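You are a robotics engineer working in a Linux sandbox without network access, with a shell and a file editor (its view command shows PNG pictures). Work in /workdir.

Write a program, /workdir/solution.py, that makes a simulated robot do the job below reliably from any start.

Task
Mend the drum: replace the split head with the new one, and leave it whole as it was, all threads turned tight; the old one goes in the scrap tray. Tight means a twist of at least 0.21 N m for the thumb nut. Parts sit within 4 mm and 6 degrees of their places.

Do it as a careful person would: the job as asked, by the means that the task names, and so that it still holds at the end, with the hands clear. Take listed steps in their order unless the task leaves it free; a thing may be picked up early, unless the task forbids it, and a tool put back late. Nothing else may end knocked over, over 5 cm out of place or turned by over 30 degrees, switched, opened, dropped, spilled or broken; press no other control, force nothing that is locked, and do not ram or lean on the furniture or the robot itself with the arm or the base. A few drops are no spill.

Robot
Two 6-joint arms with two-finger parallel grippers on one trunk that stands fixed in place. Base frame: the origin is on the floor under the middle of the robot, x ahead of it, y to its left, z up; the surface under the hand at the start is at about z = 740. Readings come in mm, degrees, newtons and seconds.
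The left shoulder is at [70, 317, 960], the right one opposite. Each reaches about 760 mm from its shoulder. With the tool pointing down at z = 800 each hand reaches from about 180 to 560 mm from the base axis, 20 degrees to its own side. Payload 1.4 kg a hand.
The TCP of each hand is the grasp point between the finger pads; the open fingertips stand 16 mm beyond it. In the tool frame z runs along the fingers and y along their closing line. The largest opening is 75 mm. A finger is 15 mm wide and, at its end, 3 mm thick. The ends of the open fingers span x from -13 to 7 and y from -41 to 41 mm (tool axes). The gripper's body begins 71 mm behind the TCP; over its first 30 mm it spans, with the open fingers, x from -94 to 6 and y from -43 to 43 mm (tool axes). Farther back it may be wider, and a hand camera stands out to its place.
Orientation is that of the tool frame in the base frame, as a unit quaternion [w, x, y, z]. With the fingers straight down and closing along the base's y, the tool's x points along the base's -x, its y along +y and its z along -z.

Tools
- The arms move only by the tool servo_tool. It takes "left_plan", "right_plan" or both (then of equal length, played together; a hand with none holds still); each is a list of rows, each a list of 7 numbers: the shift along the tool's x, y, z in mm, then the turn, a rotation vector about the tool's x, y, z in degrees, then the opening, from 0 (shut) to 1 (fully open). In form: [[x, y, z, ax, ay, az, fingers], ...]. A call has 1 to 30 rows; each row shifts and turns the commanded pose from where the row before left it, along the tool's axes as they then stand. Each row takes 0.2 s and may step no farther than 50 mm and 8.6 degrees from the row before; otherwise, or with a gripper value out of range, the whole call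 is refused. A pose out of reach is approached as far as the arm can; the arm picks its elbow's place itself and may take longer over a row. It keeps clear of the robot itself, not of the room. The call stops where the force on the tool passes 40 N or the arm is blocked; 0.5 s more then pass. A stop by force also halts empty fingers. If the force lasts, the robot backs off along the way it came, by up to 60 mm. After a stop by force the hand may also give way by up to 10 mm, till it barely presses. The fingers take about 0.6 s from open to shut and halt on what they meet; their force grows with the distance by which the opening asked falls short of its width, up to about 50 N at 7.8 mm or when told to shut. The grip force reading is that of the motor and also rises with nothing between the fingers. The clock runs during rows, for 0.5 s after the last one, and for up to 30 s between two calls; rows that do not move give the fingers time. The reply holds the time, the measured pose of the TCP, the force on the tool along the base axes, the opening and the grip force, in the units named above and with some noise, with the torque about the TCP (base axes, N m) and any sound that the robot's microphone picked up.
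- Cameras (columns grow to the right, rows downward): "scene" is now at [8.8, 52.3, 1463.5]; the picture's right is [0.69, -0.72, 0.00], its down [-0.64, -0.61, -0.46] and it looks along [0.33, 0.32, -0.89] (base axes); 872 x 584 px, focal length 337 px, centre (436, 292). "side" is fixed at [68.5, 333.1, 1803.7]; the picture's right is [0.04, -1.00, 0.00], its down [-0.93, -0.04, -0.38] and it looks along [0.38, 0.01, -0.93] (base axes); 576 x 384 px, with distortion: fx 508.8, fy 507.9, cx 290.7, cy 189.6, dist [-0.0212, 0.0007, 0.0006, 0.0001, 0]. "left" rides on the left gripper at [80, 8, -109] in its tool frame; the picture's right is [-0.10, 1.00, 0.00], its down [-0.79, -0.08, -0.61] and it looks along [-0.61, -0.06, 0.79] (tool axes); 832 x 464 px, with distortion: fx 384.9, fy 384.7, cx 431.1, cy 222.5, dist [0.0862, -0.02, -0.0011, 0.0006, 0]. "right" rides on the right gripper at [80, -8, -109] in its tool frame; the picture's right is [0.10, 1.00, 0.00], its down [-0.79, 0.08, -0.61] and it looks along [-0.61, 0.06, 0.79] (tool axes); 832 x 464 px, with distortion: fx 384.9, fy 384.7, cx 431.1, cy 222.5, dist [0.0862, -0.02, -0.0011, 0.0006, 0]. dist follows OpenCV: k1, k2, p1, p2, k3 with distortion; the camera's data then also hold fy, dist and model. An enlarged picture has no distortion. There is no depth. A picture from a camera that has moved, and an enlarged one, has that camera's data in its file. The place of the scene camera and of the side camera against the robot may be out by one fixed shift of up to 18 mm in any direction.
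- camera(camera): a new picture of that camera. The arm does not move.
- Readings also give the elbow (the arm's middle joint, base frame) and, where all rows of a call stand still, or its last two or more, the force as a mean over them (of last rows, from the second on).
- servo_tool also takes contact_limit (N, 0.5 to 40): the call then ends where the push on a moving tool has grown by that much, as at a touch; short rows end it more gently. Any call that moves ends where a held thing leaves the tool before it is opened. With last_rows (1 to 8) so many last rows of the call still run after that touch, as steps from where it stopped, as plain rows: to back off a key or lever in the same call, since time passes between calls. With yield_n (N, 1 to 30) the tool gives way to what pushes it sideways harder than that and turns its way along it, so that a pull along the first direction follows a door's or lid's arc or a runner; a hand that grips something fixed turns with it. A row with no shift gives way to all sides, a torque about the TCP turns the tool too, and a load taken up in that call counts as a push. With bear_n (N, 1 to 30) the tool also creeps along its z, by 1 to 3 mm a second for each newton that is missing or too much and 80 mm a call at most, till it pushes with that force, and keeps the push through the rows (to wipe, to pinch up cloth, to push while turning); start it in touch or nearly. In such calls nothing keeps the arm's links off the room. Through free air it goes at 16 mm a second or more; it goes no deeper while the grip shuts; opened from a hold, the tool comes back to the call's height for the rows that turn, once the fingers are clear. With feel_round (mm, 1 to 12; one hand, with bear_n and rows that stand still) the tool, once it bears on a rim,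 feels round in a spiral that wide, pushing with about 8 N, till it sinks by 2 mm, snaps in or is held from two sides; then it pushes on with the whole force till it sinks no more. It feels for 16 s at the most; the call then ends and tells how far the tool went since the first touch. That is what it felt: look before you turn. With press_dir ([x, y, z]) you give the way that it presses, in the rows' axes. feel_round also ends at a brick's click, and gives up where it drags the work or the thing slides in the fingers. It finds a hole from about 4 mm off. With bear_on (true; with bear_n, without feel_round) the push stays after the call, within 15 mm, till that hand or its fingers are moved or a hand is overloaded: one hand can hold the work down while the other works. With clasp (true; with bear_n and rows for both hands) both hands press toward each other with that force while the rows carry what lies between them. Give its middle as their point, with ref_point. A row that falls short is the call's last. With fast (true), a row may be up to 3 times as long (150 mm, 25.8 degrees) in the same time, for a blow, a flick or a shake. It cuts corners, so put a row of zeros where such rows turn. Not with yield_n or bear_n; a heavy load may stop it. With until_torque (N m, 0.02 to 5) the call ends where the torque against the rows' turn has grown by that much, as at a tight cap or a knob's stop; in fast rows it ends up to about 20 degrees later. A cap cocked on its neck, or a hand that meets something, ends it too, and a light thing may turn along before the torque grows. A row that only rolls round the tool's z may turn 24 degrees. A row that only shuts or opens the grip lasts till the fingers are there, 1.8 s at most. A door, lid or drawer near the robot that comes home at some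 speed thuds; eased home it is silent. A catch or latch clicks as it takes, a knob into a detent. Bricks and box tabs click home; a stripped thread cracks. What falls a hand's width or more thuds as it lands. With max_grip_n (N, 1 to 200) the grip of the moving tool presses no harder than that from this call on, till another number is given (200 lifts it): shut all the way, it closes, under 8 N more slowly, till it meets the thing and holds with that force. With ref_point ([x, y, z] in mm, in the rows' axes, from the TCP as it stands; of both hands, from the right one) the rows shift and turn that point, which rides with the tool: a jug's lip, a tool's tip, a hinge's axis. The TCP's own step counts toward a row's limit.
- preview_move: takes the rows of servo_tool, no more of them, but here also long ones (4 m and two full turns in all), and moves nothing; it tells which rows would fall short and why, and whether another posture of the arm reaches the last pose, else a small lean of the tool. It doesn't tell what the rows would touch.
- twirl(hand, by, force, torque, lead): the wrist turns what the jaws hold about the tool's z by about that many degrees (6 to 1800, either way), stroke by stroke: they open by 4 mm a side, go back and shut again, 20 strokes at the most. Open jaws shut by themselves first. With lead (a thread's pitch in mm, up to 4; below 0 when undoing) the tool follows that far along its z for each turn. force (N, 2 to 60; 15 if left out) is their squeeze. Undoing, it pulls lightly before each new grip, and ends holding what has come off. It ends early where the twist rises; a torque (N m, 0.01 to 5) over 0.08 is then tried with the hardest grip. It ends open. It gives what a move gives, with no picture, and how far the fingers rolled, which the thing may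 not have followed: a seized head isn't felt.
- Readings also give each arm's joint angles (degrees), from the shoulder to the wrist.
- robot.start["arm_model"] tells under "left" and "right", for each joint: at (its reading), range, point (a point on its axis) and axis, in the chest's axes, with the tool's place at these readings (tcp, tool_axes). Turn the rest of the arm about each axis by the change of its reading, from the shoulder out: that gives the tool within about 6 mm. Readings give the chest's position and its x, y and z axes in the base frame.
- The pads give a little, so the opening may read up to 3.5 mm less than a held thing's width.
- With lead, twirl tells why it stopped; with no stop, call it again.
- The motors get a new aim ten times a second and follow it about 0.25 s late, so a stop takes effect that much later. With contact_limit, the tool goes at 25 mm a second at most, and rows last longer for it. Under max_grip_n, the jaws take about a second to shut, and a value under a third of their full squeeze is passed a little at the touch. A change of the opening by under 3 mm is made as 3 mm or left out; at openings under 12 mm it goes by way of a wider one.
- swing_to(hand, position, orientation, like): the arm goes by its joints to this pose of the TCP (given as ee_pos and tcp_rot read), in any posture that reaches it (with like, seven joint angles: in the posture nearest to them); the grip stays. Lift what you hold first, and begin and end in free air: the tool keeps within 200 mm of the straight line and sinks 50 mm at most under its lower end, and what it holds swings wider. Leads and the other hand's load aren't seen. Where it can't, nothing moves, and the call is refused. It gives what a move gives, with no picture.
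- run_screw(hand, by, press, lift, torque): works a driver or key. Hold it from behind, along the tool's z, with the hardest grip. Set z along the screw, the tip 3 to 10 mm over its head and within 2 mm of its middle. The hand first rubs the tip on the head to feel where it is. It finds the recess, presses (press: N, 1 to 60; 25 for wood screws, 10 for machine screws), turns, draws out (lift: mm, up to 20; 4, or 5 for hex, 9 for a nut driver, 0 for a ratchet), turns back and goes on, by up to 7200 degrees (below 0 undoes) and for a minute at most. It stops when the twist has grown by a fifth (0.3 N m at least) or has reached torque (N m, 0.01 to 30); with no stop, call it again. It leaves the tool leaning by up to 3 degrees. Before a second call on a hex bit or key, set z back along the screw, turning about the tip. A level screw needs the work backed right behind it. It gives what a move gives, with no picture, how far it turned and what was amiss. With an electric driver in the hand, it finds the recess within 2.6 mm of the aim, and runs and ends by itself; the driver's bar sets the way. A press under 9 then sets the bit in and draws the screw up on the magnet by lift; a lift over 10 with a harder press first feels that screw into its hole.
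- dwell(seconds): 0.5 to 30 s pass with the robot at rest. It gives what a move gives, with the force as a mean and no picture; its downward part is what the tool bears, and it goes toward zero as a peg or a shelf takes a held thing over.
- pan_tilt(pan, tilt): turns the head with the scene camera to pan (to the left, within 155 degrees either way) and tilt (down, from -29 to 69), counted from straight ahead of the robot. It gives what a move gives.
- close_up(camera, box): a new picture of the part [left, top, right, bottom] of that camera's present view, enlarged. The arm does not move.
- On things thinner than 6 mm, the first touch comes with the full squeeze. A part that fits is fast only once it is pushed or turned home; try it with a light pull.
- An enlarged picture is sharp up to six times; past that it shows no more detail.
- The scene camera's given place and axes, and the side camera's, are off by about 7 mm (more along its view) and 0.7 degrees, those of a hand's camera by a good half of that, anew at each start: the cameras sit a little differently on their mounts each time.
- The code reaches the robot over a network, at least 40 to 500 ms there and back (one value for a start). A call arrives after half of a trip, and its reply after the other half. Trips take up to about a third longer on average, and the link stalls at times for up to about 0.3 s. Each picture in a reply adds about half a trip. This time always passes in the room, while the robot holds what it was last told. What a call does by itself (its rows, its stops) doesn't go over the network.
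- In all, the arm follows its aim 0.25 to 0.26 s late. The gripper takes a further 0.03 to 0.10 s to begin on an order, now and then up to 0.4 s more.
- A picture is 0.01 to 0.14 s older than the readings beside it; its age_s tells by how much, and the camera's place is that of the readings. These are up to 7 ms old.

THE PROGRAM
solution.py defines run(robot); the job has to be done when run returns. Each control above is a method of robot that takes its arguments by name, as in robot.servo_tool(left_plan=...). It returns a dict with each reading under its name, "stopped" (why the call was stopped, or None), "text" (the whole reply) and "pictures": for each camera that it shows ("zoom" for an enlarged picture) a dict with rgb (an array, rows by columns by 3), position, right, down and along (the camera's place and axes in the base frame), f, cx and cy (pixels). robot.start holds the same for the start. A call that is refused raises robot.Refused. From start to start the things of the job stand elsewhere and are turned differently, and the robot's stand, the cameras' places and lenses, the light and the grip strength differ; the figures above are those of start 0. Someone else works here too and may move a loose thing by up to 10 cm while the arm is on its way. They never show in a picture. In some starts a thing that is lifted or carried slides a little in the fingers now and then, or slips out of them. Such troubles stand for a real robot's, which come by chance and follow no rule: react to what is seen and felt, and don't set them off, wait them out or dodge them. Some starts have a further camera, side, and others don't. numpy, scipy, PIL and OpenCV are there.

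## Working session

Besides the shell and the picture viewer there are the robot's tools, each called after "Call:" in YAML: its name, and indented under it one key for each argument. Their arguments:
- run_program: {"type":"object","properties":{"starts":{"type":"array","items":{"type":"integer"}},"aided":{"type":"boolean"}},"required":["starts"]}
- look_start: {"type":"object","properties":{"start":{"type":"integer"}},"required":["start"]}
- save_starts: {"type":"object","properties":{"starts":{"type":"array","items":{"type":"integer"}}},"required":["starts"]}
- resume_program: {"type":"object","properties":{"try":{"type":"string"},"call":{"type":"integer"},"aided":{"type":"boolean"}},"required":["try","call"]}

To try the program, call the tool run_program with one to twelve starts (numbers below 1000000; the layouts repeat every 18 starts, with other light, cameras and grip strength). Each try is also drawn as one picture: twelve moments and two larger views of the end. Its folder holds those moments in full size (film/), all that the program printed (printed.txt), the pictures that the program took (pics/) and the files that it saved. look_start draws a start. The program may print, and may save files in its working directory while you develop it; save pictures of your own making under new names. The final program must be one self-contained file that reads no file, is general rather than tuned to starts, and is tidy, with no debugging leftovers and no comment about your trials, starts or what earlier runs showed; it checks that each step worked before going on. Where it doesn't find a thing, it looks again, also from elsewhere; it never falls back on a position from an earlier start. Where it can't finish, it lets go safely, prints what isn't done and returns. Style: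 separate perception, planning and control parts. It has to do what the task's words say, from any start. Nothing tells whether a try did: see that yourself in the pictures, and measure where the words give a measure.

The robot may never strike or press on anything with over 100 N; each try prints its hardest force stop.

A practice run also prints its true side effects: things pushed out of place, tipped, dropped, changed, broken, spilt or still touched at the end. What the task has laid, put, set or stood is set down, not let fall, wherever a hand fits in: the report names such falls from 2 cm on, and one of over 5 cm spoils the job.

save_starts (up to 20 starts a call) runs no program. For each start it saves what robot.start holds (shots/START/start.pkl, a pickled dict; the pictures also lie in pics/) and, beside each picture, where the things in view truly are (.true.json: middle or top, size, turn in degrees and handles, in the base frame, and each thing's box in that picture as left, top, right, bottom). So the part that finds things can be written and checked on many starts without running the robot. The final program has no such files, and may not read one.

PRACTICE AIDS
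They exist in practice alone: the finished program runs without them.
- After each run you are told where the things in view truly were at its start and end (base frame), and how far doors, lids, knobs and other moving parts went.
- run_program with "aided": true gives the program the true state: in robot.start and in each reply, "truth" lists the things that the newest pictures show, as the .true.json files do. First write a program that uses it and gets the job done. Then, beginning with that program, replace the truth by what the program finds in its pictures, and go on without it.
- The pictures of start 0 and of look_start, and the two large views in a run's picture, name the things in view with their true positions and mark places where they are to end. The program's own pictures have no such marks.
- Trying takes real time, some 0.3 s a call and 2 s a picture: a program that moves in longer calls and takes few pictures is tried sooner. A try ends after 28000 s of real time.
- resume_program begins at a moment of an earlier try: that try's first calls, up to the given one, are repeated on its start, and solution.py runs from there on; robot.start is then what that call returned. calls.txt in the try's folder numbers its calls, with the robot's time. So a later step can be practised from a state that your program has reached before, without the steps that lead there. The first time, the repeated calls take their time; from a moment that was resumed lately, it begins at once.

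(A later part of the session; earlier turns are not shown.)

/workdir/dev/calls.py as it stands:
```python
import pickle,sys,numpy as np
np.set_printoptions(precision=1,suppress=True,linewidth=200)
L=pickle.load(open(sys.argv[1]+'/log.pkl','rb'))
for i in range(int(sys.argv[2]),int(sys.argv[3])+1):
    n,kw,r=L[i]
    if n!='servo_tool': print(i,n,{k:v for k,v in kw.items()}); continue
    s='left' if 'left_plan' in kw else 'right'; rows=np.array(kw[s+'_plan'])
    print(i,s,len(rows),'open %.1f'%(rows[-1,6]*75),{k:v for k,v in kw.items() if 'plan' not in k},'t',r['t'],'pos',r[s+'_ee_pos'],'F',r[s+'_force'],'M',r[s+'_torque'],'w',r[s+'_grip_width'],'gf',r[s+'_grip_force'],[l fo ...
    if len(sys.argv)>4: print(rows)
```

```bash
cd /workdir && cat src/40_world.py src/30_estimate.py
```

```text
# ======================================================================================
# Planning: what stands where, and how far an arm keeps from it
# ======================================================================================

PARKED = np.array([75.0, -17, 15, 72, 0, 0])            # of the left arm; the right one is its mirror image


def corner_distance(beside, above):
    """Signed distance from a prism, given the distances from its side and from its end."""
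    return np.hypot(np.maximum(beside, 0), np.maximum(above, 0)) + np.minimum(np.maximum(beside, above), 0)


class World:
    """All that is known of the table and the parts. A part is fitted to the drum, stands somewhere, is held or is lost."""

    def __init__(self):
        self.estimator = Estimator()
        self.table = self.leaflet = None                    # top views of the distance to the edge of each
        self.surveyed = None                                # where the drum stood in those top views
        self.fitted = dict(AS_FOUND)                        # name: pose in the drum's frame
        self.standing = {}                                  # name: pose in the frame of its place on the table
        self.lost = {}                                      # name: pose at which it was last known
        self.touched = False                                # whether a hand was at the drum since it was last seen

    def place(self, name, height=0.0):
        return self.estimator.place(name, height)

    def pose(self, name):
        if name in self.fitted:
            return self.place("drum") @ self.fitted[name]
        return self.place(name) @ self.standing.get(name, np.eye(4))

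    def stand(self, name, T, sigma=(3, 3, 2)):
        self.estimator.put(name, T, sigma)
        self.standing[name] = inv(self.place(name)) @ T

    def toppled(self, name):
        return name in self.standing and tilt_of(self.standing[name]) > 0.1

    def stands_on(self, name, level):
        return name in self.standing and not self.toppled(name) and abs(self.standing[name][2, 3] - level) < 1

    def remove(self, name):
        self.fitted.pop(name, None)
        self.standing.pop(name, None)

    def lose(self, name, T):
        self.remove(name)
        self.lost[name] = T

    def touch(self):
        self.estimator.doubt("drum", 2, 1)
        self.touched = True

    def rod(self, i, height=0.0, drum="drum"):
        return (self.place(drum) @ rod_pose(i, height))[:3, 3]

    def astray(self):
        """The drum's pose against the place where it belongs."""
        return inv(self.place("home")) @ self.place("drum")

    def on_map(self, P):
        return P - self.place("survey")[:3, 3] + self.surveyed

    def ground(self, point):
        """The height at which a part that is let go over a point comes to lie."""
        if flat_distance(point, self.place("drum")[:3, 3]) < HEAD_RADIUS:
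            return HEAD_SEAT + HEAD_HEIGHT
        if "rest" in self.standing and flat_distance(point, self.place("rest")[:3, 3]) < 35:
            return NEW_HEAD_LEVEL
        return TRAY_FLOOR if np.abs(apply(inv(self.place("tray")), point)[:2]).max() < TRAY_HALF else 0.0

    def lay(self, name, T):
        """Note a part that was found at a pose; one that lies about level on the ground is taken to do so exactly."""
        level = self.ground(T[:3, 3])
        flat = tilt_of(T) < (25 if name in NUTS else 3.5) and abs(T[2, 3] - TABLE - level) < 9 and level < HEAD_SEAT
        self.stand(name, levelled(T, TABLE + level) if flat else T)

    def vacant(self, name, middle):
        """Whether a lost part can have its middle at a point: off the leaflet, and not in the place of a like part."""
        like = [other for other in (*self.standing, *(set(self.fitted) & set(NUTS)))
                if other != name and not isinstance(SHAPES[other], Block) and (other in NUTS) == (name in NUTS)]
        return (TopView.lookup(self.leaflet, self.on_map(middle)) > 0
                and all(np.linalg.norm(middle_of(SHAPES[other], self.pose(other)) - middle) > 24 for other in like))

    def cylinders(self):
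        """(name, foot, radius, height) of upright cylinders that hold the round things."""
        middle, hoop_on = self.place("drum")[:3, 3], "hoop" in self.fitted
        out = [("drum", middle, HEAD_RADIUS, HEAD_SEAT + HEAD_HEIGHT)]
        out += [("fitted hoop", middle, HEAD_RADIUS, HOOP_SEAT + HOOP_HEIGHT)] * hoop_on
        for i, nut in enumerate(NUTS):
            foot = self.rod(i)
            out += [("lug", foot, 10, 46), (f"rod {i}", foot, 4, ROD_TOP)] + [("fitted hoop", foot, 13, NUT_SEAT)] * hoop_on
            if nut in self.fitted:
                out.append((f"knob {i}", foot, KNOB_RADIUS, self.fitted[nut][2, 3] + NUT_HEIGHT))
        for name in self.standing:
            shape, T = SHAPES[name], self.pose(name)
            middle, cos, sin = middle_of(shape, T), abs(T[2, 2]), np.hypot(*T[:2, 2])
            out.append((name, middle * [1, 1, 0] + TABLE * UP, shape.radius + sin * shape.height / 4,
                        middle[2] - TABLE + cos * shape.height / 2 + sin * shape.radius))
        return out

    def clearance(self, balls, ignore=()):
        """The gap between each ball (x, y, z, radius) and the nearest obstacle."""
        def prism(side, top, bottom=-np.inf):
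            return corner_distance(side, np.maximum(z - top, bottom - z))

        P, z = balls[..., :3], balls[..., 2]
        gap = prism(np.maximum(P[..., 0] - PLATE[1, 0], np.abs(P[..., 1]) - PLATE[1, 1]), PLATE[1, 2], PLATE[0, 2]) - 8
        gap = np.minimum(gap, prism(np.hypot(P[..., 0], P[..., 1]) - 90, 1600))
        if "table" not in ignore:
            gap = np.minimum(gap, z - TABLE)
        if self.leaflet is not None:
            gap = np.minimum(gap, prism(TopView.lookup(self.leaflet, self.on_map(P)), TABLE + LEAFLET_HEIGHT) - 15)
        if "tray" in self.estimator.slots and "tray" not in ignore:
            wall = np.abs(np.abs(apply(inv(self.place("tray")), P)[..., :2]).max(-1) - TRAY_HALF + 2.5) - 2.5
            gap = np.minimum(gap, prism(wall, TABLE + TRAY_HEIGHT))
        for name, foot, radius, height in self.cylinders() if "drum" in self.estimator.slots else []:
            if name not in ignore:
                gap = np.minimum(gap, prism(np.hypot(P[..., 0] - foot[0], P[..., 1] - foot[1]) - radius, TABLE + height))
        return gap - balls[..., 3]


def hand_balls(width):
    """Balls (x, y, z, radius) in the tool's frame that stand for the fingers, the gripper and its camera."""
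    levels, backs, thick = np.array(Fingers.SECTIONS)[::-1].T
    balls = []
    for z in (16, 9, 2, -5, -11, -18, -26, -36, -48, -62):
        back = np.interp(z, levels, backs)
        balls += [(x, s * (width / 2 + np.interp(z, levels, thick)), z, 0)
                  for x in np.linspace(back, 6, int((6 - back) / 16) + 2) for s in (-1, 1)]
    balls += [(x, y, z, 0) for x in (-94, -44, 6) for y in (-44, 0, 44) for z in (-71, -101)]
    return np.array(balls + [(-44, 0, -125, 38), (-44, 0, -160, 38), (30, 0, -135, 18), (80, 0, -112, 31)], float)


def rim_balls(shape, T):
    return np.column_stack([apply(T, shape.rim), np.zeros(len(shape.rim))])


class Reach:
    """Which poses one arm can take and how clear of everything it then is."""

    HAND = np.array([(-4, 0, 2, 16), (-12, 0, -20, 26), (-28, 0, -46, 40), (-44, 0, -88, 62), (-44, 0, -135, 48),
                     (30, 0, -130, 28), (80, 0, -112, 35)], float)

    def __init__(self, world, side, kin):
        self.world, self.side, self.kin = world, side, kin
        self.load = np.zeros((0, 4))                        # balls of a held thing in the tool's frame
        self.other_arm = np.zeros((0, 4))

    def holding(self, balls=()):
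        """This arm as it would be with another load, or with none."""
        other = copy.copy(self)
        other.load = np.reshape(balls, (-1, 4))
        return other

    def joints(self, T):
        return self.world.estimator.joints(self.side, T)

    def tool(self, q):
        return self.world.estimator.tool(self.side, q)

    def balls(self, q, width):
        """Balls in the base frame for the hand, its load and the forearm, at rows of joint values."""
        T = self.tool(q)
        hand = np.vstack([hand_balls(width), self.load])
        _, elbow, first, wrist = self.kin.frames(q)[0]
        links = np.stack([wrist, first, (2 * first + elbow) / 3, (first + 2 * elbow) / 3, elbow], -2)
        P = np.concatenate([hand[:, :3] @ np.swapaxes(T[..., :3, :3], -1, -2) + T[..., None, :3, 3], links], -2)
        radii = np.broadcast_to(np.r_[hand[:, 3], 44, 44, 40, 40, 45], P.shape[:-1])
        return np.concatenate([P, radii[..., None]], -1)

    def bulk(self, q):
        """(centres, radii) of balls that fill the whole arm, for what it hides from the scene camera."""
        T, points = self.tool(q), self.kin.frames(q)[0]
        hand = self.HAND[:, :3] @ np.swapaxes(T[..., :3, :3], -1, -2) + T[..., None, :3, 3]
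        links = [np.linspace(a, b, n, axis=-2) for a, b, n in zip(points[:-1], points[1:], (6, 7, 3))]
        return np.concatenate([hand, *links], -2), np.r_[self.HAND[:, 3], np.full(16, 44)]

    def hidden_share(self, poses, points, eye):
        """For each tool pose, the share of some points that the arm hides from an eye."""
        centres, radii = self.bulk(self.joints(np.asarray(poses)))
        rays = (eye - points) / np.linalg.norm(eye - points, axis=-1, keepdims=True)
        beside = np.linalg.norm(np.cross(centres[..., None, :] - points, rays), axis=-1)
        return (beside < radii[:, None]).any(-2).mean(-1)

    def room(self, q, width, ignore=(), margin=3.0):
        """Least gap for each row of joint values; far below zero where they are out of reach."""
        q = np.asarray(q)
        gaps = np.full(q.shape[:-1], -999.0)
        ok = self.kin.margin(q) > margin
        if ok.any():
            balls = self.balls(q[ok], width)
            gap = self.world.clearance(balls, ignore)
            for x in self.other_arm:
                gap = np.minimum(gap, np.linalg.norm(balls[..., :3] - x[:3], axis=-1) - balls[..., 3] - x[3])
            hand, upper_arm = balls[:, :-5], np.linspace(self.kin.base, balls[:, -1, :3], 4)[:3, :, None]
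            own = np.linalg.norm(hand[..., :3] - upper_arm, axis=-1).min(0) - hand[..., 3] - 50
            gaps[ok] = np.minimum(gap.min(-1), own.min(-1))
        return gaps

    def ease(self, poses, width, ignore=()):
        """How freely the arm takes each tool pose: its gap to things and to its joints' limits, 15 at the most."""
        q = self.joints(np.asarray(poses))
        return np.minimum(np.minimum(self.room(q, width, ignore), self.kin.margin(q) - 2), 15)

    def goes_plainly(self, start, goal):
        """Whether the shut hand gets from one pose to another without a detour."""
        return Router(self, *self.joints(np.array([start, goal])), 0, 10).plain() is not None

    def route(self, start, goal, width):
        """Joint values to pass through on a clear way from start to goal; None if no way is found."""
        for gap in (20.0, 10.0, 3.0):
            stops = Router(self, start, goal, width, gap).find()
            note('   route', stops and len(stops) - 2, 20 - gap)  #DBG
            if stops:
                return stops[1:]
        return None


class Router:
    """Finds a way in joint space that keeps a gap to everything; near its ends it may be as close as they are."""

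    WEIGHTS = np.array([1, 1, 1, 0.5, 0.5, 0.35])

    def __init__(self, reach, start, goal, width, gap):
        self.reach, self.kin, self.width, self.gap = reach, reach.kin, width, gap
        self.ends = np.array([start, goal])
        self.end_rooms = reach.room(self.ends, width, margin=-20)
        self.end_places = self.kin.forward(self.ends)[:, :3, 3]
        self.margin = min(self.kin.margin(self.ends).min() - 1, 2)

    def clear(self, q):
        away = np.linalg.norm(self.kin.forward(q)[..., None, :3, 3] - self.end_places, axis=-1)
        need = np.minimum((self.end_rooms - 3 + 0.2 * away).min(-1), self.gap)
        return self.reach.room(q, self.width, margin=self.margin) >= need

    def passable(self, *stops):
        return all(self.clear(np.linspace(a, b, int(np.abs(b - a).max() / 2.5) + 6)).all() for a, b in zip(stops[:-1], stops[1:]))

    def lifted(self, q, rise):
        T = self.kin.forward(q)
        inward = -direction(heading(T[:3, 3] - self.kin.base))
        for pull in (0, 40, 80, 140, -40, -80) if rise else ():
            high = self.kin.inverse(shift(*(rise * UP + pull * inward)) @ T)
            if self.kin.margin(high) > 2:
                return [high]
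        return []

    def plain(self):
        """A way up, across and down; None if none of these is clear."""
        start, goal = self.ends
        for a, b in sorted(itertools.product((0, 40, 90, 160), repeat=2), key=sum):
            stops = [start, *self.lifted(start, a), *self.lifted(goal, b), goal]
            if self.passable(*stops):
                return stops
        return None

    def find(self):
        return self.plain() or self.shortened(self.search())

    def search(self):
        """Grow a random tree of ways from each end until the two meet."""
        rng = np.random.default_rng(0)
        trees = [[[end]] + [[end, q] for q in self.lifted(end, 40) if self.passable(end, q)] for end in self.ends]

        def nearest(tree, targets):
            gaps = np.linalg.norm((targets[:, None] - [way[-1] for way in tree]) * self.WEIGHTS, axis=-1)
            return [tree[k] for k in gaps.argmin(1)], gaps.min(1)

        for _ in range(60):
            noise = rng.normal(0, (25, 35, 35, 12, 15, 60), (40, 6)) * rng.random((40, 1))
            noise[:, 3] -= noise[:, 1] + noise[:, 2]
            targets = self.ends[0] + rng.random((40, 1)) * (self.ends[1] - self.ends[0]) + noise
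            for tree in trees:
                ways, gaps = nearest(tree, targets)
                tips = np.array([way[-1] for way in ways])
                steps = np.linspace(tips, tips + (targets - tips) * np.minimum(12 / gaps, 1)[:, None], 7)[1:]
                tree += [way + [q] for way, q, ok in zip(ways, steps[-1], self.clear(steps).all(0)) if ok]
            ways, gaps = nearest(trees[1], np.array([way[-1] for way in trees[0][-60:]]))
            for k in np.argsort(gaps)[:3]:
                first, second = trees[0][-60:][k], ways[k]
                if self.passable(first[-1], second[-1]):
                    return first + second[::-1]
        return None

    def shortened(self, stops):
        if stops is None:
            return None
        out, k = [stops[0]], 0
        while k < len(stops) - 1:
            k = next((j for j in range(len(stops) - 1, k + 1, -1) if self.passable(stops[k], stops[j])), k + 1)
            out.append(stops[k])
        return out


# ======================================================================================
# Perception: where the hands and the things truly are
# ======================================================================================

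class Estimator:
    """Kalman filter over the errors of the arms and of the scene camera, and the places (x, y, yaw) of things that
    stand level. An arm's errors: joint offsets, a shift and turn of its base, of its hand, and the joints' play."""

    JOINTS, BASE, HAND, PLAY, SIZE = slice(0, 6), slice(6, 12), slice(12, 18), slice(18, 24), 24
    PLAY_SIZE = np.array([0.1, 0.04, 0.04, 0.08, 0.08, 0.08])
    PRIOR = np.r_[1.5, 1.5, 1.5, 4, 4, 3, 6, 6, 6, 1.2, 1.2, 1, 4, 4, 4, 1.5, 1.5, 2, PLAY_SIZE]

    def __init__(self):
        self.x, self.P = np.zeros(0), np.zeros((0, 0))
        self.slots, self.kin = {}, {}
        self._slot("scene", np.zeros(9), (10, 10, 10, 5, 5, 7, 0.7, 0.7, 0.7))

    def _slot(self, name, value, sigma):
        if name not in self.slots:
            self.slots[name] = np.arange(len(self.x), len(self.x) + len(value))
            self.x, self.P = np.pad(self.x, (0, len(value))), np.pad(self.P, (0, len(value)))
        i = self.slots[name]
        self.x[i], self.P[i], self.P[:, i] = value, 0, 0
        self.P[i, i] = np.square(sigma)

    def add_arm(self, side, kin):
        """The errors are large in angle but leave the fingertips near their read place, which ties them together."""
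        self.kin[side] = kin
        self._slot(side, np.zeros(self.SIZE), self.PRIOR)
        q, i = np.array([0, 25, -10, 70, 0, 0.0]), self.slots[side]
        H = self._jacobian(lambda x: self.tool(side, q, x), self.x, i)[:3]
        gain = self.P @ H.T @ np.linalg.inv(H @ self.P @ H.T + 10 ** 2 * np.eye(3))
        self.P -= gain @ H @ self.P

    def put(self, name, T, sigma=(10, 10, 5)):
        self._slot(name, [T[0, 3], T[1, 3], heading(T[:, 0])], sigma)

    def mark(self, name, thing):
        """Remember where a thing is now, so that later corrections of the whole scene move the mark too."""
        self._slot(name, self.x[self.slots[thing]], np.zeros(3))
        i, j = self.slots[name], self.slots[thing]
        self.P[i] = self.P[j]
        self.P[:, i] = self.P[:, j]

    def doubt(self, name, mm, degrees):
        i = self.slots[name]
        self.P[i, i] += np.square([mm, mm, degrees])

    def place(self, name, height=0.0, x=None):
        px, py, yaw = (self.x if x is None else x)[self.slots[name]]
        return upright(px, py, TABLE + height, yaw)

    def _errors(self, side, x=None):
        e = (self.x if x is None else x)[self.slots[side]]
        at = shift(*self.kin[side].base)
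        return e[self.JOINTS] + e[self.PLAY], at @ twist(e[self.BASE]) @ inv(at), twist(e[self.HAND])

    def tool(self, side, q, x=None):
        """True tool pose at read joint values."""
        offsets, base, hand = self._errors(side, x)
        return base @ self.kin[side].forward(q + offsets) @ hand

    def joints(self, side, T):
        """Read joint values that put the tool truly at T."""
        offsets, base, hand = self._errors(side)
        return self.kin[side].inverse(inv(base) @ T @ inv(hand)) - offsets

    def arm_moved(self, side, change):
        """The play in a joint is forgotten as the joint moves, and the other errors drift a little."""
        i = self.slots[side]
        keep = np.exp(-np.abs(change) / 3.0)
        play = i[self.PLAY]
        self.x[play] *= keep
        self.P[play] *= keep[:, None]
        self.P[:, play] *= keep
        self.P[play, play] += self.PLAY_SIZE ** 2 * (1 - keep ** 2)
        self.P[i[self.JOINTS], i[self.JOINTS]] += 0.02 ** 2 * min(np.abs(change).max() / 45, 1)

    @staticmethod
    def _jacobian(function, x, indices):
        H, back = np.zeros((6, len(x))), inv(function(x))
        for i in indices:
            step = x.copy()
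            step[i] += 0.01
            D = back @ function(step)
            H[:, i] = np.r_[D[:3, 3], np.degrees([D[2, 1], D[0, 2], D[1, 0]])] / 0.01
        return H

    def camera(self, viewer, x=None):
        """True pose of a hand's camera or of the scene camera."""
        if viewer.name in self.kin:
            return self.tool(viewer.name, viewer.q, x) @ viewer.mount
        e = (self.x if x is None else x)[self.slots[viewer.name]]
        return shift(*e[:3]) @ viewer.given @ twist(e[3:])

    def _view(self, viewer, name, height):
        def seen(x):
            return inv(self.camera(viewer, x)) @ self.place(name, height, x)
        return seen, np.r_[self.slots[viewer.name], self.slots[name]]

    def expect(self, viewer, name, height, noise):
        """Pose and covariance of a thing in the frame of a camera; noise is that of the single picture."""
        seen, indices = self._view(viewer, name, height)
        H = self._jacobian(seen, self.x, indices)
        return seen(self.x), H @ self.P @ H.T + np.diag(np.square(noise))

    def observe(self, viewer, name, height, noise, fit):
        """Take in a fit that was made with expect's result as its prior."""
        seen, indices = self._view(viewer, name, height)
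        x = self.x
        for _ in range(3):
            H = self._jacobian(seen, x, indices)
            precision = np.linalg.inv(H @ self.P @ H.T + np.diag(np.square(noise)))
            gain = self.P @ H.T @ precision
            x = self.x + gain @ (untwist(inv(seen(x)) @ fit.T) + H @ (x - self.x))
        self.x = x
        self.P = self.P - gain @ H @ self.P + gain @ np.linalg.inv(fit.info + precision) @ gain.T
        self.P = (self.P + self.P.T) / 2
```

```bash
cd /workdir && cat dev/lib4.py && grep -n "CHECKPOINT\|MISHAP\|END\|astray" runs/020_start5/notes.txt | cut -c1-220
```

```text
# ---- development only
import pickle as _pickle, time as _time, traceback as _tb, copyreg as _copyreg
np.set_printoptions(precision=2, suppress=True, linewidth=220)
LOG=[]; _notes=open('notes.txt','w'); SPENT={}
def note(*a): print(*a,file=_notes,flush=True)
def trace(): note('MISHAP #',Logged.count,' < '.join(f'{f.name}' for f in _tb.extract_tb(__import__('sys').exc_info()[2])[:0:-1]),'|',__import__('sys').exc_info()[1])
class Logged:
    count=0; truth=None; time=0
    def __init__(self, robot):
        self._r=robot; self.start=robot.start; self.Refused=robot.Refused; self.t0=_time.time(); Logged.truth=robot.start.get('truth')
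        LOG.append(('start',{}, self._strip(robot.start)))
    def _strip(self,r):
        o={k:v for k,v in r.items() if k!='pictures'}
        o['pictures']={c:{a:b for a,b in p.items() if a!='rgb'} for c,p in r.get('pictures',{}).items()}
        return o
    def __getattr__(self,name):
        f=getattr(self._r,name)
        def g(**kw):
            t=_time.time(); r=f(**kw); Logged.count+=1; s=SPENT.setdefault(name,[0,0]); s[0]+=1; s[1]+=_time.time()-t
            LOG.append((name,kw,self._strip(r))); Logged.time=r.get('t',Logged.time)
            Logged.truth=r.get('truth',Logged.truth)
            extra=[l for l in r['text'].split('\n') if not l.startswith(('left_','right_','t:','chest','head pan','left joints','right joints'))]
            if name not in ('camera','close_up') and (extra or r.get('stopped')): note('   #',Logged.count,name,str(extra or r.get('stopped'))[:150])
            return r
        return g
def draw(pic,shape,T,others=(),img=None,col=None):
    if img is None: img=np.ascontiguousarray(pic.rgb[...,::-1]).copy()
    rows,px,n,s=visible_edges(pic,shape,T,others)
    cols=[(0,0,255),(0,255,0),(255,0,0),(255,0,255),(255,255,0),(0,160,255)]
    for r,p in zip(rows,px):
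        cv2.circle(img,tuple(np.rint(p*16).astype(int)),12,col or cols[int(r[9])%6],-1,cv2.LINE_AA,4)
    return img
def overlay(tag,pic,shape,T,others=()): cv2.imwrite(f'o{Logged.count:04d}{tag}.jpg',draw(pic,shape,T,others),[1,70])
TRUE={'drum':'small drum shell','hoop':'drum hoop','tray':'scrap tray','old head':'split head',**dict.fromkeys(NUTS,'thumb nut')}
def truth_of(name,near=None):
    t=Logged.truth
    if t is None: return ''
    ts=[x for x in (t['things'] if isinstance(t,dict) else t) if x['name']==TRUE.get(name,name) and 'centre' in x]
    if not ts: return ''
    x=min(ts,key=lambda n:flat_distance(n['centre'],near)) if near is not None else ts[0]
    return 'true %s %d %d'%([int(v) for v in x['centre']],x['yaw'],x['tilt'])
def tr(work): return truth_of(work.name,work.arm.tool[:3,3])+' '+truth_of('drum')
def seen(eyes,viewer,name,pic,shape,fit,others,mm,level,noise):
    W=eyes.world; P=W.place(name); guess=inv(W.estimator.camera(viewer))@W.place(name,level); d=untwist(inv(guess)@fit.T)
    core=name=='drum' and mm==0
    note('  core' if core else ' look '+name,viewer.name[0],mm,'#',Logged.count,'sup %.2f n %d sur %.0f'%(fit.support,fit.count,fit.surprise),'d',d[[0,1,2,5]].round(1),*(() if core else ('est',P[:2,3].round(1),'%.1f'%heading(P[:,0]),truth_of(name,P[:3,3]))))
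    if not core and (mm>1 or fit.support<0.36 or viewer.name=='scene' or name!='drum' or Logged.count%4==0): overlay('' if mm<1 else '_%d'%mm,pic,shape,fit.T,others)
def held(eyes,arm,pic,centred,fit,pivot):
    T=arm.mount@fit.T@shift(*-pivot)@arm.load_pose; c=apply(arm.tool@T,[0,0,SHAPES[arm.load].height/2])
    note(' held',arm.load,'#',Logged.count,'sup %.2f n %d'%(fit.support,fit.count),'moved',untwist(shift(*-pivot)@T@inv(arm.load_pose)@shift(*pivot)).round(1),'tilt %.1f'%tilt_of(arm.tool@T),'w',arm.width,'est',c.round(1),truth_of(arm.load,c))
    overlay('h',pic,centred,fit.T)
def fallen(name,pic,fit,T,camera,others):
    c=middle_of(SHAPES[name],T)
    note(' fallen',name,'#',Logged.count,'sup %.2f n %d sur %.0f'%(fit.support,fit.count,fit.surprise),'est',c.round(1),'tilt %.0f toward %.0f'%(tilt_of(T),heading(T[:,2])),truth_of(name,c))
    overlay('x',pic,SHAPES[name],inv(camera)@T,others)
def sighted(eyes,arm,pic,guess,fit,others):
    W=eyes.world; T=inv(W.place('drum'))@W.estimator.camera(eyes.scene)@fit.T; c=(W.place('drum')@T)[:3,3]-W.place('drum')[:3,3]
    note(' sight',arm.load,'#',Logged.count,'sup %.2f n %d'%(fit.support,fit.count),'moved',untwist(inv(guess)@fit.T).round(1),'rel',c.round(1),'yaw %.1f tilt %.1f'%(heading(T[:,0]),tilt_of(T)),truth_of(arm.load),truth_of('drum'))
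    overlay('s',pic,SHAPES[arm.load],fit.T,others)
def checkpoint(job,name=None):
    name=name or str(9-len(job.steps))
    class P(_pickle.Pickler):
        def persistent_id(self,o):
            if isinstance(o,Logged): return 'robot'
            if isinstance(o,type) and globals().get(o.__name__) is o and o.__module__==Crew.__module__: return 'C:'+o.__name__
        def reducer_override(self,o):
            if isinstance(o,Picture): return (_copyreg._reconstructor,(type(o),object,None),{k:v for k,v in o.__dict__.items() if k not in ('rgb','tone','blocked')})
            if type(o).__module__==Crew.__module__ and not isinstance(o,type): return (_copyreg._reconstructor,(type(o),object,None),{k:({a:b for a,b in v.items() if a!='pictures'} if k=='reply' else v) for k,v in o.__dict__.items()})
            return NotImplemented
    with open(f'ck_{name}.pkl','wb') as f: P(f).dump((Logged.count,job.crew,job.tight,len(job.steps)))
    note('CHECKPOINT',name,Logged.count,job.steps[0][0],'t',Logged.time,'real %.0f'%(_time.time()-job.crew.robot.t0))
def restore(robot,path):
    class U(_pickle.Unpickler):
        def persistent_load(self,i): return robot if i=='robot' else globals()[i[2:]]
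    Logged.count,crew,tight,left=U(open(path,'rb')).load()
    global Crew
    C=Crew; Crew=lambda r: crew
    try: job=Job(robot)
    finally: Crew=C
    job.tight=tight; job.steps=job.steps[len(job.steps)-left:]
    return job
def run(robot):
    robot=Logged(robot)
    try: main(robot)
    except BaseException:
        note(_tb.format_exc()); raise
    finally: _pickle.dump(LOG,open('log.pkl','wb')); note('END t',Logged.time,'real %.0f cpu %.0f'%(_time.time()-robot.t0,_time.process_time()),{k:(a,round(b)) for k,(a,b) in SPENT.items()})
def main(robot): Job(robot).do()
1:CHECKPOINT 0 0 find the parts t 0 real 0
13:CHECKPOINT 1 16 take the thumb nuts off t 25.8 real 32
341:CHECKPOINT 2 322 take the hoop off t 676.4 real 1024
353:CHECKPOINT 3 334 put the split head in the scrap tray t 707.0 real 1065
361:MISHAP # 340 check_load < lift < take_from_shell < scrap_old_head | the old head is not between the fingers
383:MISHAP # 366 check_load < lift < take_from_shell < scrap_old_head | the old head is not between the fingers
404:MISHAP # 391 enter < take_from_shell < scrap_old_head | the fingers did not get round the old head
422:MISHAP # 414 enter < take_from_shell < scrap_old_head | the fingers did not get round the old head
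447:CHECKPOINT 4 454 lay the new head on the shell t 896.9 real 1306
480:CHECKPOINT 5 486 put the hoop back t 956.7 real 1391
574:MISHAP # 542 put_on < fit_hoop | the hoop does not go over the rods
610:CHECKPOINT 6 566 put the thumb nuts back t 1075.9 real 1626
681:MISHAP # 635 _send < play < glide < settle < pick_up < fetch < fit_nuts | out of reach
693:MISHAP # 652 _send < play < travel < pick_up < fetch < fit_nuts | out of reach
705:MISHAP # 670 _send < play < travel < pick_up < fetch < fit_nuts | out of reach
745:MISHAP # 710 stroke < run_down < fit_nuts | the first nut is not between the fingers
768:MISHAP # 734 stroke < run_down < fit_nuts | the first nut is not between the fingers
788:MISHAP # 755 stroke < run_down < fit_nuts | the first nut is not between the fingers
808:MISHAP # 777 stroke < run_down < fit_nuts | the first nut is not between the fingers
828:MISHAP # 799 stroke < run_down < fit_nuts | the first nut is not between the fingers
848:MISHAP # 821 stroke < run_down < fit_nuts | the first nut is not between the fingers
868:MISHAP # 843 stroke < run_down < fit_nuts | the first nut is not between the fingers
870:END t 1560.5 real 2266 cpu 200 {'servo_tool': (467, 1673), 'pan_tilt': (79, 113), 'camera': (155, 144), 'close_up': (145, 129)}
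```

```bash
cd /workdir && sed -n 341,480p runs/020_start5/notes.txt | cut -c1-200 | grep -v "core\|route"
```

```text
CHECKPOINT 2 322 take the hoop off t 676.4 real 1024
  hoop options [(-1, 'l', array([496., 102.])), (54, 'r', array([ 436., -594.]))]
 look drum l 0.4 # 324 sup 0.44 n 467 sur 3 d [ 2.1 -0.9  0.5 -0.1] est [357.7 -67.7] 2.0 true [345, -64, 783] -134 0
   settle miss [-1.08 -0.04 -8.44] lead [0 0 0]
   settle miss [-0.13  0.09 -2.25] lead [0.54 0.02 4.22]
 held hoop # 328 sup 0.50 n 210 moved [-2.5 -0.4 -0.1  1.2 -0.3 -3.1] tilt 1.5 w 2.7 est [367.8 -69.6 869.4] true [355, -66, 869] -131 1
 held hoop # 330 sup 0.39 n 213 moved [-0.3  0.   0.2  0.   0.2 -0.2] tilt 0.8 w 2.7 est [500.3 106.4 774.9] true [489, 107, 774] -116 1
   lower 6.0 miss [3.5  3.26 0.73] F [-2.4  1.3  0.9]
 look hoop l 0.4 # 334 sup 0.54 n 338 sur 4 d [3.1 1.2 1.5 0.6] est [498.9 105.5] 19.7 true [490, 107, 752] -116 0
CHECKPOINT 3 334 put the split head in the scrap tray t 707.0 real 1065
HEAD drum left -90 -102 14 -87 38 t 707.0
 look drum l 0.4 # 336 sup 0.40 n 260 sur 2 d [-2.5 -1.  -0.1  0.3] est [357.6 -68.4] 2.1 true [347, -65, 783] -133 0
 look drum l 0.4 # 338 sup 0.39 n 321 sur 0 d [-0.4  0.2 -0.1  0. ] est [356.1 -69.4] 2.5 true [347, -65, 783] -133 0
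   enter miss [ 0.35 -6.51 -5.97] [0.6 5.9 2.6]
MISHAP # 340 check_load < lift < take_from_shell < scrap_old_head | the old head is not between the fingers
 look drum s 0.4 # 345 sup 0.78 n 225 sur 2 d [ 2.8 -3.7  0.2 -0.3] est [355.9 -69.5] 2.5 
 look tray s 0.4 # 347 sup 0.57 n 281 sur 2 d [ 0.1  0.  -0.4  0. ] est [ 303.1 -355.3] 57.3 true [295, -348, 755] -123 0
 look new head s 0.4 # 349 sup 0.53 n 333 sur 0 d [0.1 0.1 0.4 0. ] est [692.7   8.9] 0.0 true [682, 12, 779] -157 0
 look first nut s 0.4 # 351 sup 0.73 n 106 sur 19 d [ 3.2 -5.   0.9  0. ] est [ 529.  -137.5] 23.9 true [524, -137, 758] -138 0
 look fourth nut s 0.4 # 352 sup 0.32 n 103 sur 1 d [-0.6 -1.2 -0.2 -0.1] est [ 455.9 -207.6] -116.4 true [444, -203, 758] 171 0
 look fourth nut s 6 # 352 sup 0.79 n 101 sur 1 d [-0.6 -4.5 -0.1 -0. ] est [ 455.9 -207.6] -116.4 true [444, -203, 758] 171 0
 look second nut s 0.4 # 354 sup 0.71 n 89 sur 2 d [ 2.7 -1.5  0.1 -0. ] est [340.7  99.2] 32.8 true [331, 102, 758] 137 0
 look third nut s 0.4 # 356 sup 0.78 n 73 sur 1 d [ 1.7 -0.3  0.   0. ] est [ 249.6 -132.2] 112.6 true [238, -126, 758] 129 0
 look hoop s 0.4 # 358 sup 0.63 n 573 sur 6 d [-3.2 -1.7  0.1 -0.4] est [500.5 107. ] 20.1 true [490, 107, 752] -116 0
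 look drum s 0.4 # 360 sup 0.77 n 225 sur 1 d [ 0.2 -0.1  0.   0. ] est [357.4 -72. ] 2.2 
 fitted old head 360 sup 0.49 n 358 [-0.89 -2.    0.51  0.18  0.09  0.  ]
HEAD drum left -90 -102 14 -87 38 t 731.1
 look drum l 0.4 # 362 sup 0.38 n 257 sur 4 d [-2.5 -2.  -0.7 -0.4] est [357.5 -72.1] 2.2 true [347, -69, 783] -133 0
 look drum l 0.4 # 364 sup 0.39 n 332 sur 1 d [-1.   0.6  0.3 -0.1] est [357.2 -72.4] 2.0 true [347, -69, 783] -133 0
   enter miss [ 1.96 -6.45 -5.93] [0.3 6.4 2. ]
MISHAP # 366 check_load < lift < take_from_shell < scrap_old_head | the old head is not between the fingers
 look drum s 0.4 # 371 sup 0.80 n 224 sur 2 d [-0.2 -3.3  0.   0.2] est [357.  -72.3] 2.0 
 look tray s 0.4 # 373 sup 0.57 n 281 sur 2 d [ 0.   0.1 -0.4  0. ] est [ 301.  -354.8] 57.2 true [295, -348, 755] -123 0
 look new head s 0.4 # 375 sup 0.53 n 333 sur 0 d [ 0.1  0.1  0.2 -0. ] est [688.6   9.8] 0.0 true [682, 12, 779] -157 0
 look first nut s 0.4 # 377 sup 0.77 n 106 sur 2 d [ 0.5 -0.5  0.4 -0. ] est [ 531.  -139.8] 23.9 true [524, -137, 758] -138 0
 look fourth nut s 0.4 # 378 sup 0.79 n 101 sur 0 d [ 0.  0. -0. -0.] est [ 452.3 -205.4] -116.4 true [444, -203, 758] 171 0
 look second nut s 0.4 # 380 sup 0.73 n 89 sur 0 d [ 0.2 -0.   0.1  0. ] est [342. 100.] 32.8 true [331, 102, 758] 137 0
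 look third nut s 0.4 # 382 sup 0.77 n 73 sur 0 d [ 0.2  0.1 -0.   0. ] est [ 248.6 -131. ] 112.6 true [238, -126, 758] 129 0
 look hoop s 0.4 # 384 sup 0.64 n 573 sur 0 d [-0.3 -0.1  0.1  0. ] est [499.6 105.2] 19.6 true [490, 107, 752] -116 0
 look drum s 0.4 # 386 sup 0.78 n 224 sur 1 d [ 0.1  0.   0.  -0. ] est [356.7 -75.6] 2.2 
 fitted old head 386 sup 0.49 n 359 [-0.83 -1.4   0.45  0.16  0.12  0.  ]
HEAD drum left -90 -102 14 -84 38 t 770.9
 look drum l 0.4 # 388 sup 0.38 n 256 sur 3 d [-1.2 -1.4 -0.6 -0.2] est [356.7 -75.6] 2.2 true [346, -72, 783] -133 0
 look drum l 0.4 # 390 sup 0.40 n 334 sur 1 d [-0.5  0.5  0.5 -0. ] est [356.6 -75.8] 2.1 true [346, -72, 783] -133 0
   enter miss [ 1.13 -6.44 -7.05] [0.7 6.2 3.4]
MISHAP # 391 enter < take_from_shell < scrap_old_head | the fingers did not get round the old head
 look drum s 0.4 # 396 sup 0.48 n 581 sur 1 d [ 0.5 -0.  -0.4  0.1] est [356.4 -75.7] 2.1 
 look tray s 0.4 # 398 sup 0.57 n 281 sur 2 d [ 0.   0.  -0.3 -0. ] est [ 300.7 -354.7] 57.2 true [295, -348, 755] -123 0
 look new head s 0.4 # 400 sup 0.53 n 333 sur 0 d [ 0.  -0.   0.2 -0. ] est [688.4   9.8] 0.0 true [682, 12, 779] -157 0
 look first nut s 0.4 # 402 sup 0.76 n 106 sur 0 d [ 0.2 -0.2  0.2  0. ] est [ 531.4 -140. ] 23.9 true [524, -137, 758] -138 0
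 look fourth nut s 0.4 # 403 sup 0.79 n 101 sur 0 d [ 0.1 -0.  -0.  -0. ] est [ 452.2 -205.5] -116.4 true [444, -203, 758] 171 0
 look second nut s 0.4 # 405 sup 0.72 n 89 sur 0 d [ 0.1 -0.   0.1  0. ] est [342.2 100. ] 32.8 true [331, 102, 758] 137 0
 look third nut s 0.4 # 407 sup 0.77 n 73 sur 0 d [ 0.1  0.  -0.   0. ] est [ 248.5 -130.9] 112.6 true [238, -126, 758] 129 0
 look hoop s 0.4 # 409 sup 0.63 n 573 sur 0 d [-0.1 -0.   0.1  0. ] est [499.5 105. ] 19.6 true [490, 107, 752] -116 0
HEAD drum left -90 -102 14 -84 38 t 805.5
 look drum l 0.4 # 411 sup 0.38 n 252 sur 2 d [-0.7  0.   0.4 -0.2] est [356.7 -75.7] 2.2 true [346, -72, 783] -133 0
 look drum l 0.4 # 413 sup 0.39 n 328 sur 3 d [ 0.3 -1.5 -0.7  0.2] est [356.7 -75.8] 2.0 true [346, -72, 783] -133 0
   enter miss [ 2.89 -5.38 -7.07] [0.3 6.2 2. ]
MISHAP # 414 enter < take_from_shell < scrap_old_head | the fingers did not get round the old head
 look drum s 0.4 # 420 sup 0.47 n 581 sur 1 d [ 0.4 -0.  -0.3  0. ] est [356.6 -76. ] 2.1 
 look tray s 0.4 # 422 sup 0.57 n 281 sur 2 d [-0.  -0.1 -0.4  0. ] est [ 300.7 -354.6] 57.2 true [295, -348, 755] -123 0
 look new head s 0.4 # 424 sup 0.53 n 333 sur 0 d [-0.1  0.   0.1 -0. ] est [688.3   9.7] 0.0 true [682, 12, 779] -157 0
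 look first nut s 0.4 # 426 sup 0.77 n 106 sur 0 d [ 0.1 -0.1  0.1  0. ] est [ 531.5 -140.1] 23.9 true [524, -137, 758] -138 0
 look fourth nut s 0.4 # 427 sup 0.79 n 101 sur 0 d [-0.1  0.  -0.  -0. ] est [ 452.2 -205.5] -116.4 true [444, -203, 758] 171 0
 look second nut s 0.4 # 429 sup 0.69 n 89 sur 0 d [0.1 0.  0.1 0. ] est [342.2 100. ] 32.8 true [331, 102, 758] 137 0
 look third nut s 0.4 # 431 sup 0.77 n 73 sur 0 d [ 0. -0. -0.  0.] est [ 248.5 -130.8] 112.6 true [238, -126, 758] 129 0
 look hoop s 0.4 # 433 sup 0.64 n 573 sur 0 d [-0.  -0.   0.2 -0. ] est [499.4 104.9] 19.6 true [490, 107, 752] -116 0
HEAD drum left -90 -102 14 -84 38 t 837.9
 look drum l 0.4 # 435 sup 0.38 n 256 sur 2 d [-0.8  0.2  0.4 -0.2] est [356.8 -76. ] 2.1 true [346, -72, 783] -133 0
 look drum l 0.4 # 437 sup 0.39 n 338 sur 0 d [-0.3  0.2  0.1 -0. ] est [356.6 -75.9] 2.0 true [346, -72, 783] -133 0
   enter miss [ 3.93 -4.46 -1.02] [0.4 0.8 1.9]
 held old head # 440 sup 0.51 n 118 moved [-0.   0.4  0.3 -0.1 -0.   0.1] tilt 12.8 w 15.6 est [350.3 -75.2 874.6] true [341, -73, 875] -139 12
 look tray s 0.4 # 442 sup 0.57 n 281 sur 2 d [-0.  -0.1 -0.4  0. ] est [ 300.8 -354.6] 57.2 true [295, -348, 755] -123 0
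 held old head # 444 sup 0.41 n 117 moved [-0.2 -0.  -0.2 -0.2 -0.   0.2] tilt 37.3 w 15.6 est [ 300.8 -365.2  849. ] true [291, -359, 846] -127 37
 look tray l 0.4 # 445 sup 0.57 n 149 sur 6 d [ 2.2 -3.6  1.7  0.3] est [ 300.8 -354.6] 57.2 true [295, -348, 755] -123 0
 look old head s 0.4 # 454 sup 0.60 n 361 sur 2 d [ 7.  -0.   0.6  0. ] est [ 304.4 -380.6] 0.0 true [303, -377, 752] -121 0
CHECKPOINT 4 454 lay the new head on the shell t 896.9 real 1306
HEAD rest left -90 -66 10 -102 14 t 896.9
 look new head l 0.4 # 457 sup 0.32 n 286 sur 14 d [ 4.5 -1.4  2.6 -0.1] est [688.3   9.6] 0.0 true [682, 12, 779] -157 0
 look new head l 6 # 457 sup 0.34 n 286 sur 2 d [ 6.4 -1.8  1.1  0. ] est [688.3   9.6] 0.0 true [682, 12, 779] -157 0
 look new head l 40 # 457 sup 0.34 n 286 sur 1 d [ 6.5 -1.9  1.   0. ] est [688.3   9.6] 0.0 true [682, 12, 779] -157 0
 look new head l 0.4 # 459 sup 0.24 n 145 sur 3 d [ 0.9  2.4 -0.5  0.2] est [690.5   9.5] -0.0 true [682, 12, 779] -157 0
 look new head l 6 # 459 sup 0.24 n 144 sur 1 d [0.2 4.2 0.2 0. ] est [690.5   9.5] -0.0 true [682, 12, 779] -157 0
 look new head l 40 # 459 sup 0.24 n 144 sur 0 d [0.  4.4 0.4 0. ] est [690.5   9.5] -0.0 true [682, 12, 779] -157 0
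 look new head l 0.4 # 461 sup 0.25 n 202 sur 0 d [0.4 0.  0.1 0. ] est [690.9   9.7] 0.0 true [682, 12, 779] -157 0
 look new head l 6 # 461 sup 0.30 n 202 sur 2 d [ 2.1 -4.9 -0.6 -0. ] est [690.9   9.7] 0.0 true [682, 12, 779] -157 0
   enter miss [ 1.26 -2.58  2.76] [-7.9  1.7  3.8]
 held new head # 465 sup 0.47 n 106 moved [-0.   0.3 -0.2 -1.2 -0.   1.3] tilt 10.0 w 15.0 est [701.6  14.2 834.3] true [690, 18, 830] -158 12
 look drum s 0.4 # 467 sup 0.80 n 224 sur 0 d [ 0.5 -0.5  0.2  0. ] est [355.7 -75.8] 2.0 true [346, -73, 783] -133 0
 held new head # 469 sup 0.48 n 110 moved [-0.8  0.6 -0.7 -2.1 -0.  -0.6] tilt 17.1 w 15.0 est [352.2 -80.9 876.1] true [345, -74, 877] 165 17
 look drum l 0.4 # 470 sup 0.66 n 125 sur 2 d [-2.  -0.3 -0.3 -0.4] est [356.2 -76.3] 2.0 true [346, -73, 783] -133 0
 look drum s 0.4 # 471 sup 0.76 n 180 sur 1 d [ 0.4 -0.   0.   0.1] est [355.9 -76.3] 1.9 true [346, -73, 783] -133 0
 sight new head # 471 sup 0.59 n 310 moved [-3.6  0.2 -0.1 -0.3 -0.1  0. ] rel [ -0.9   1.6 129.7] yaw -104.0 tilt 17.1 true [345, -74, 877] 165 17 true [346, -73, 783] -133 0
 held new head # 473 sup 0.49 n 109 moved [-0.   0.3  0.   0.1  0.   0.1] tilt 16.5 w 15.0 est [349.4 -84.3 858.3] true [340, -81, 859] 165 16
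 look drum l 0.4 # 474 sup 0.62 n 102 sur 0 d [-0.6  0.2 -0.  -0.2] est [356.1 -76.3] 1.9 true [346, -73, 783] -133 0
 look drum s 0.4 # 475 sup 0.72 n 169 sur 1 d [ 0.4 -0.1 -0.3  0.1] est [355.9 -76.2] 1.9 true [346, -73, 783] -133 0
 sight new head # 475 sup 0.57 n 314 moved [-0.  -0.1  0.2 -0.   0.   0. ] rel [ -5.9  -5.8 111. ] yaw -104.2 tilt 16.5 true [340, -81, 859] 165 16 true [346, -73, 783] -133 0
 look drum s 0.4 # 486 sup 0.53 n 581 sur 1 d [ 0.3 -0.  -0.4  0. ] est [356.1 -76.3] 1.9 
 fitted new head 486 sup 0.57 n 359 [-0.75 -1.06  1.09  0.07  0.07  0.  ]
CHECKPOINT 5 486 put the hoop back t 956.7 real 1391
```

```bash
cd /workdir && python3 dev/calls.py 020_start5 335 341 v | cut -c1-260; ls runs/020_start5/pics | sed -n 1,400p | grep -E "^3(3[5-9]|4[0-5])"; ls runs/020_start5/film
```

```text
336_left.json
336_left.png
341_left.json
341_left.png
345_left.json
345_left.png
00_0s.png
01_47s.png
02_92s.png
03_157s.png
04_244s.png
05_385s.png
06_530s.png
07_733s.png
08_906s.png
09_1118s.png
10_1311s.png
11_1561s.pngTraceback (most recent call last):
  File "/workdir/dev/calls.py", line 3, in <module>
    L=pickle.load(open(sys.argv[1]+'/log.pkl','rb'))
                  ~~~~^^^^^^^^^^^^^^^^^^^^^^^^^^^^^
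FileNotFoundError: [Errno 2] No such file or directory: '020_start5/log.pkl'
```

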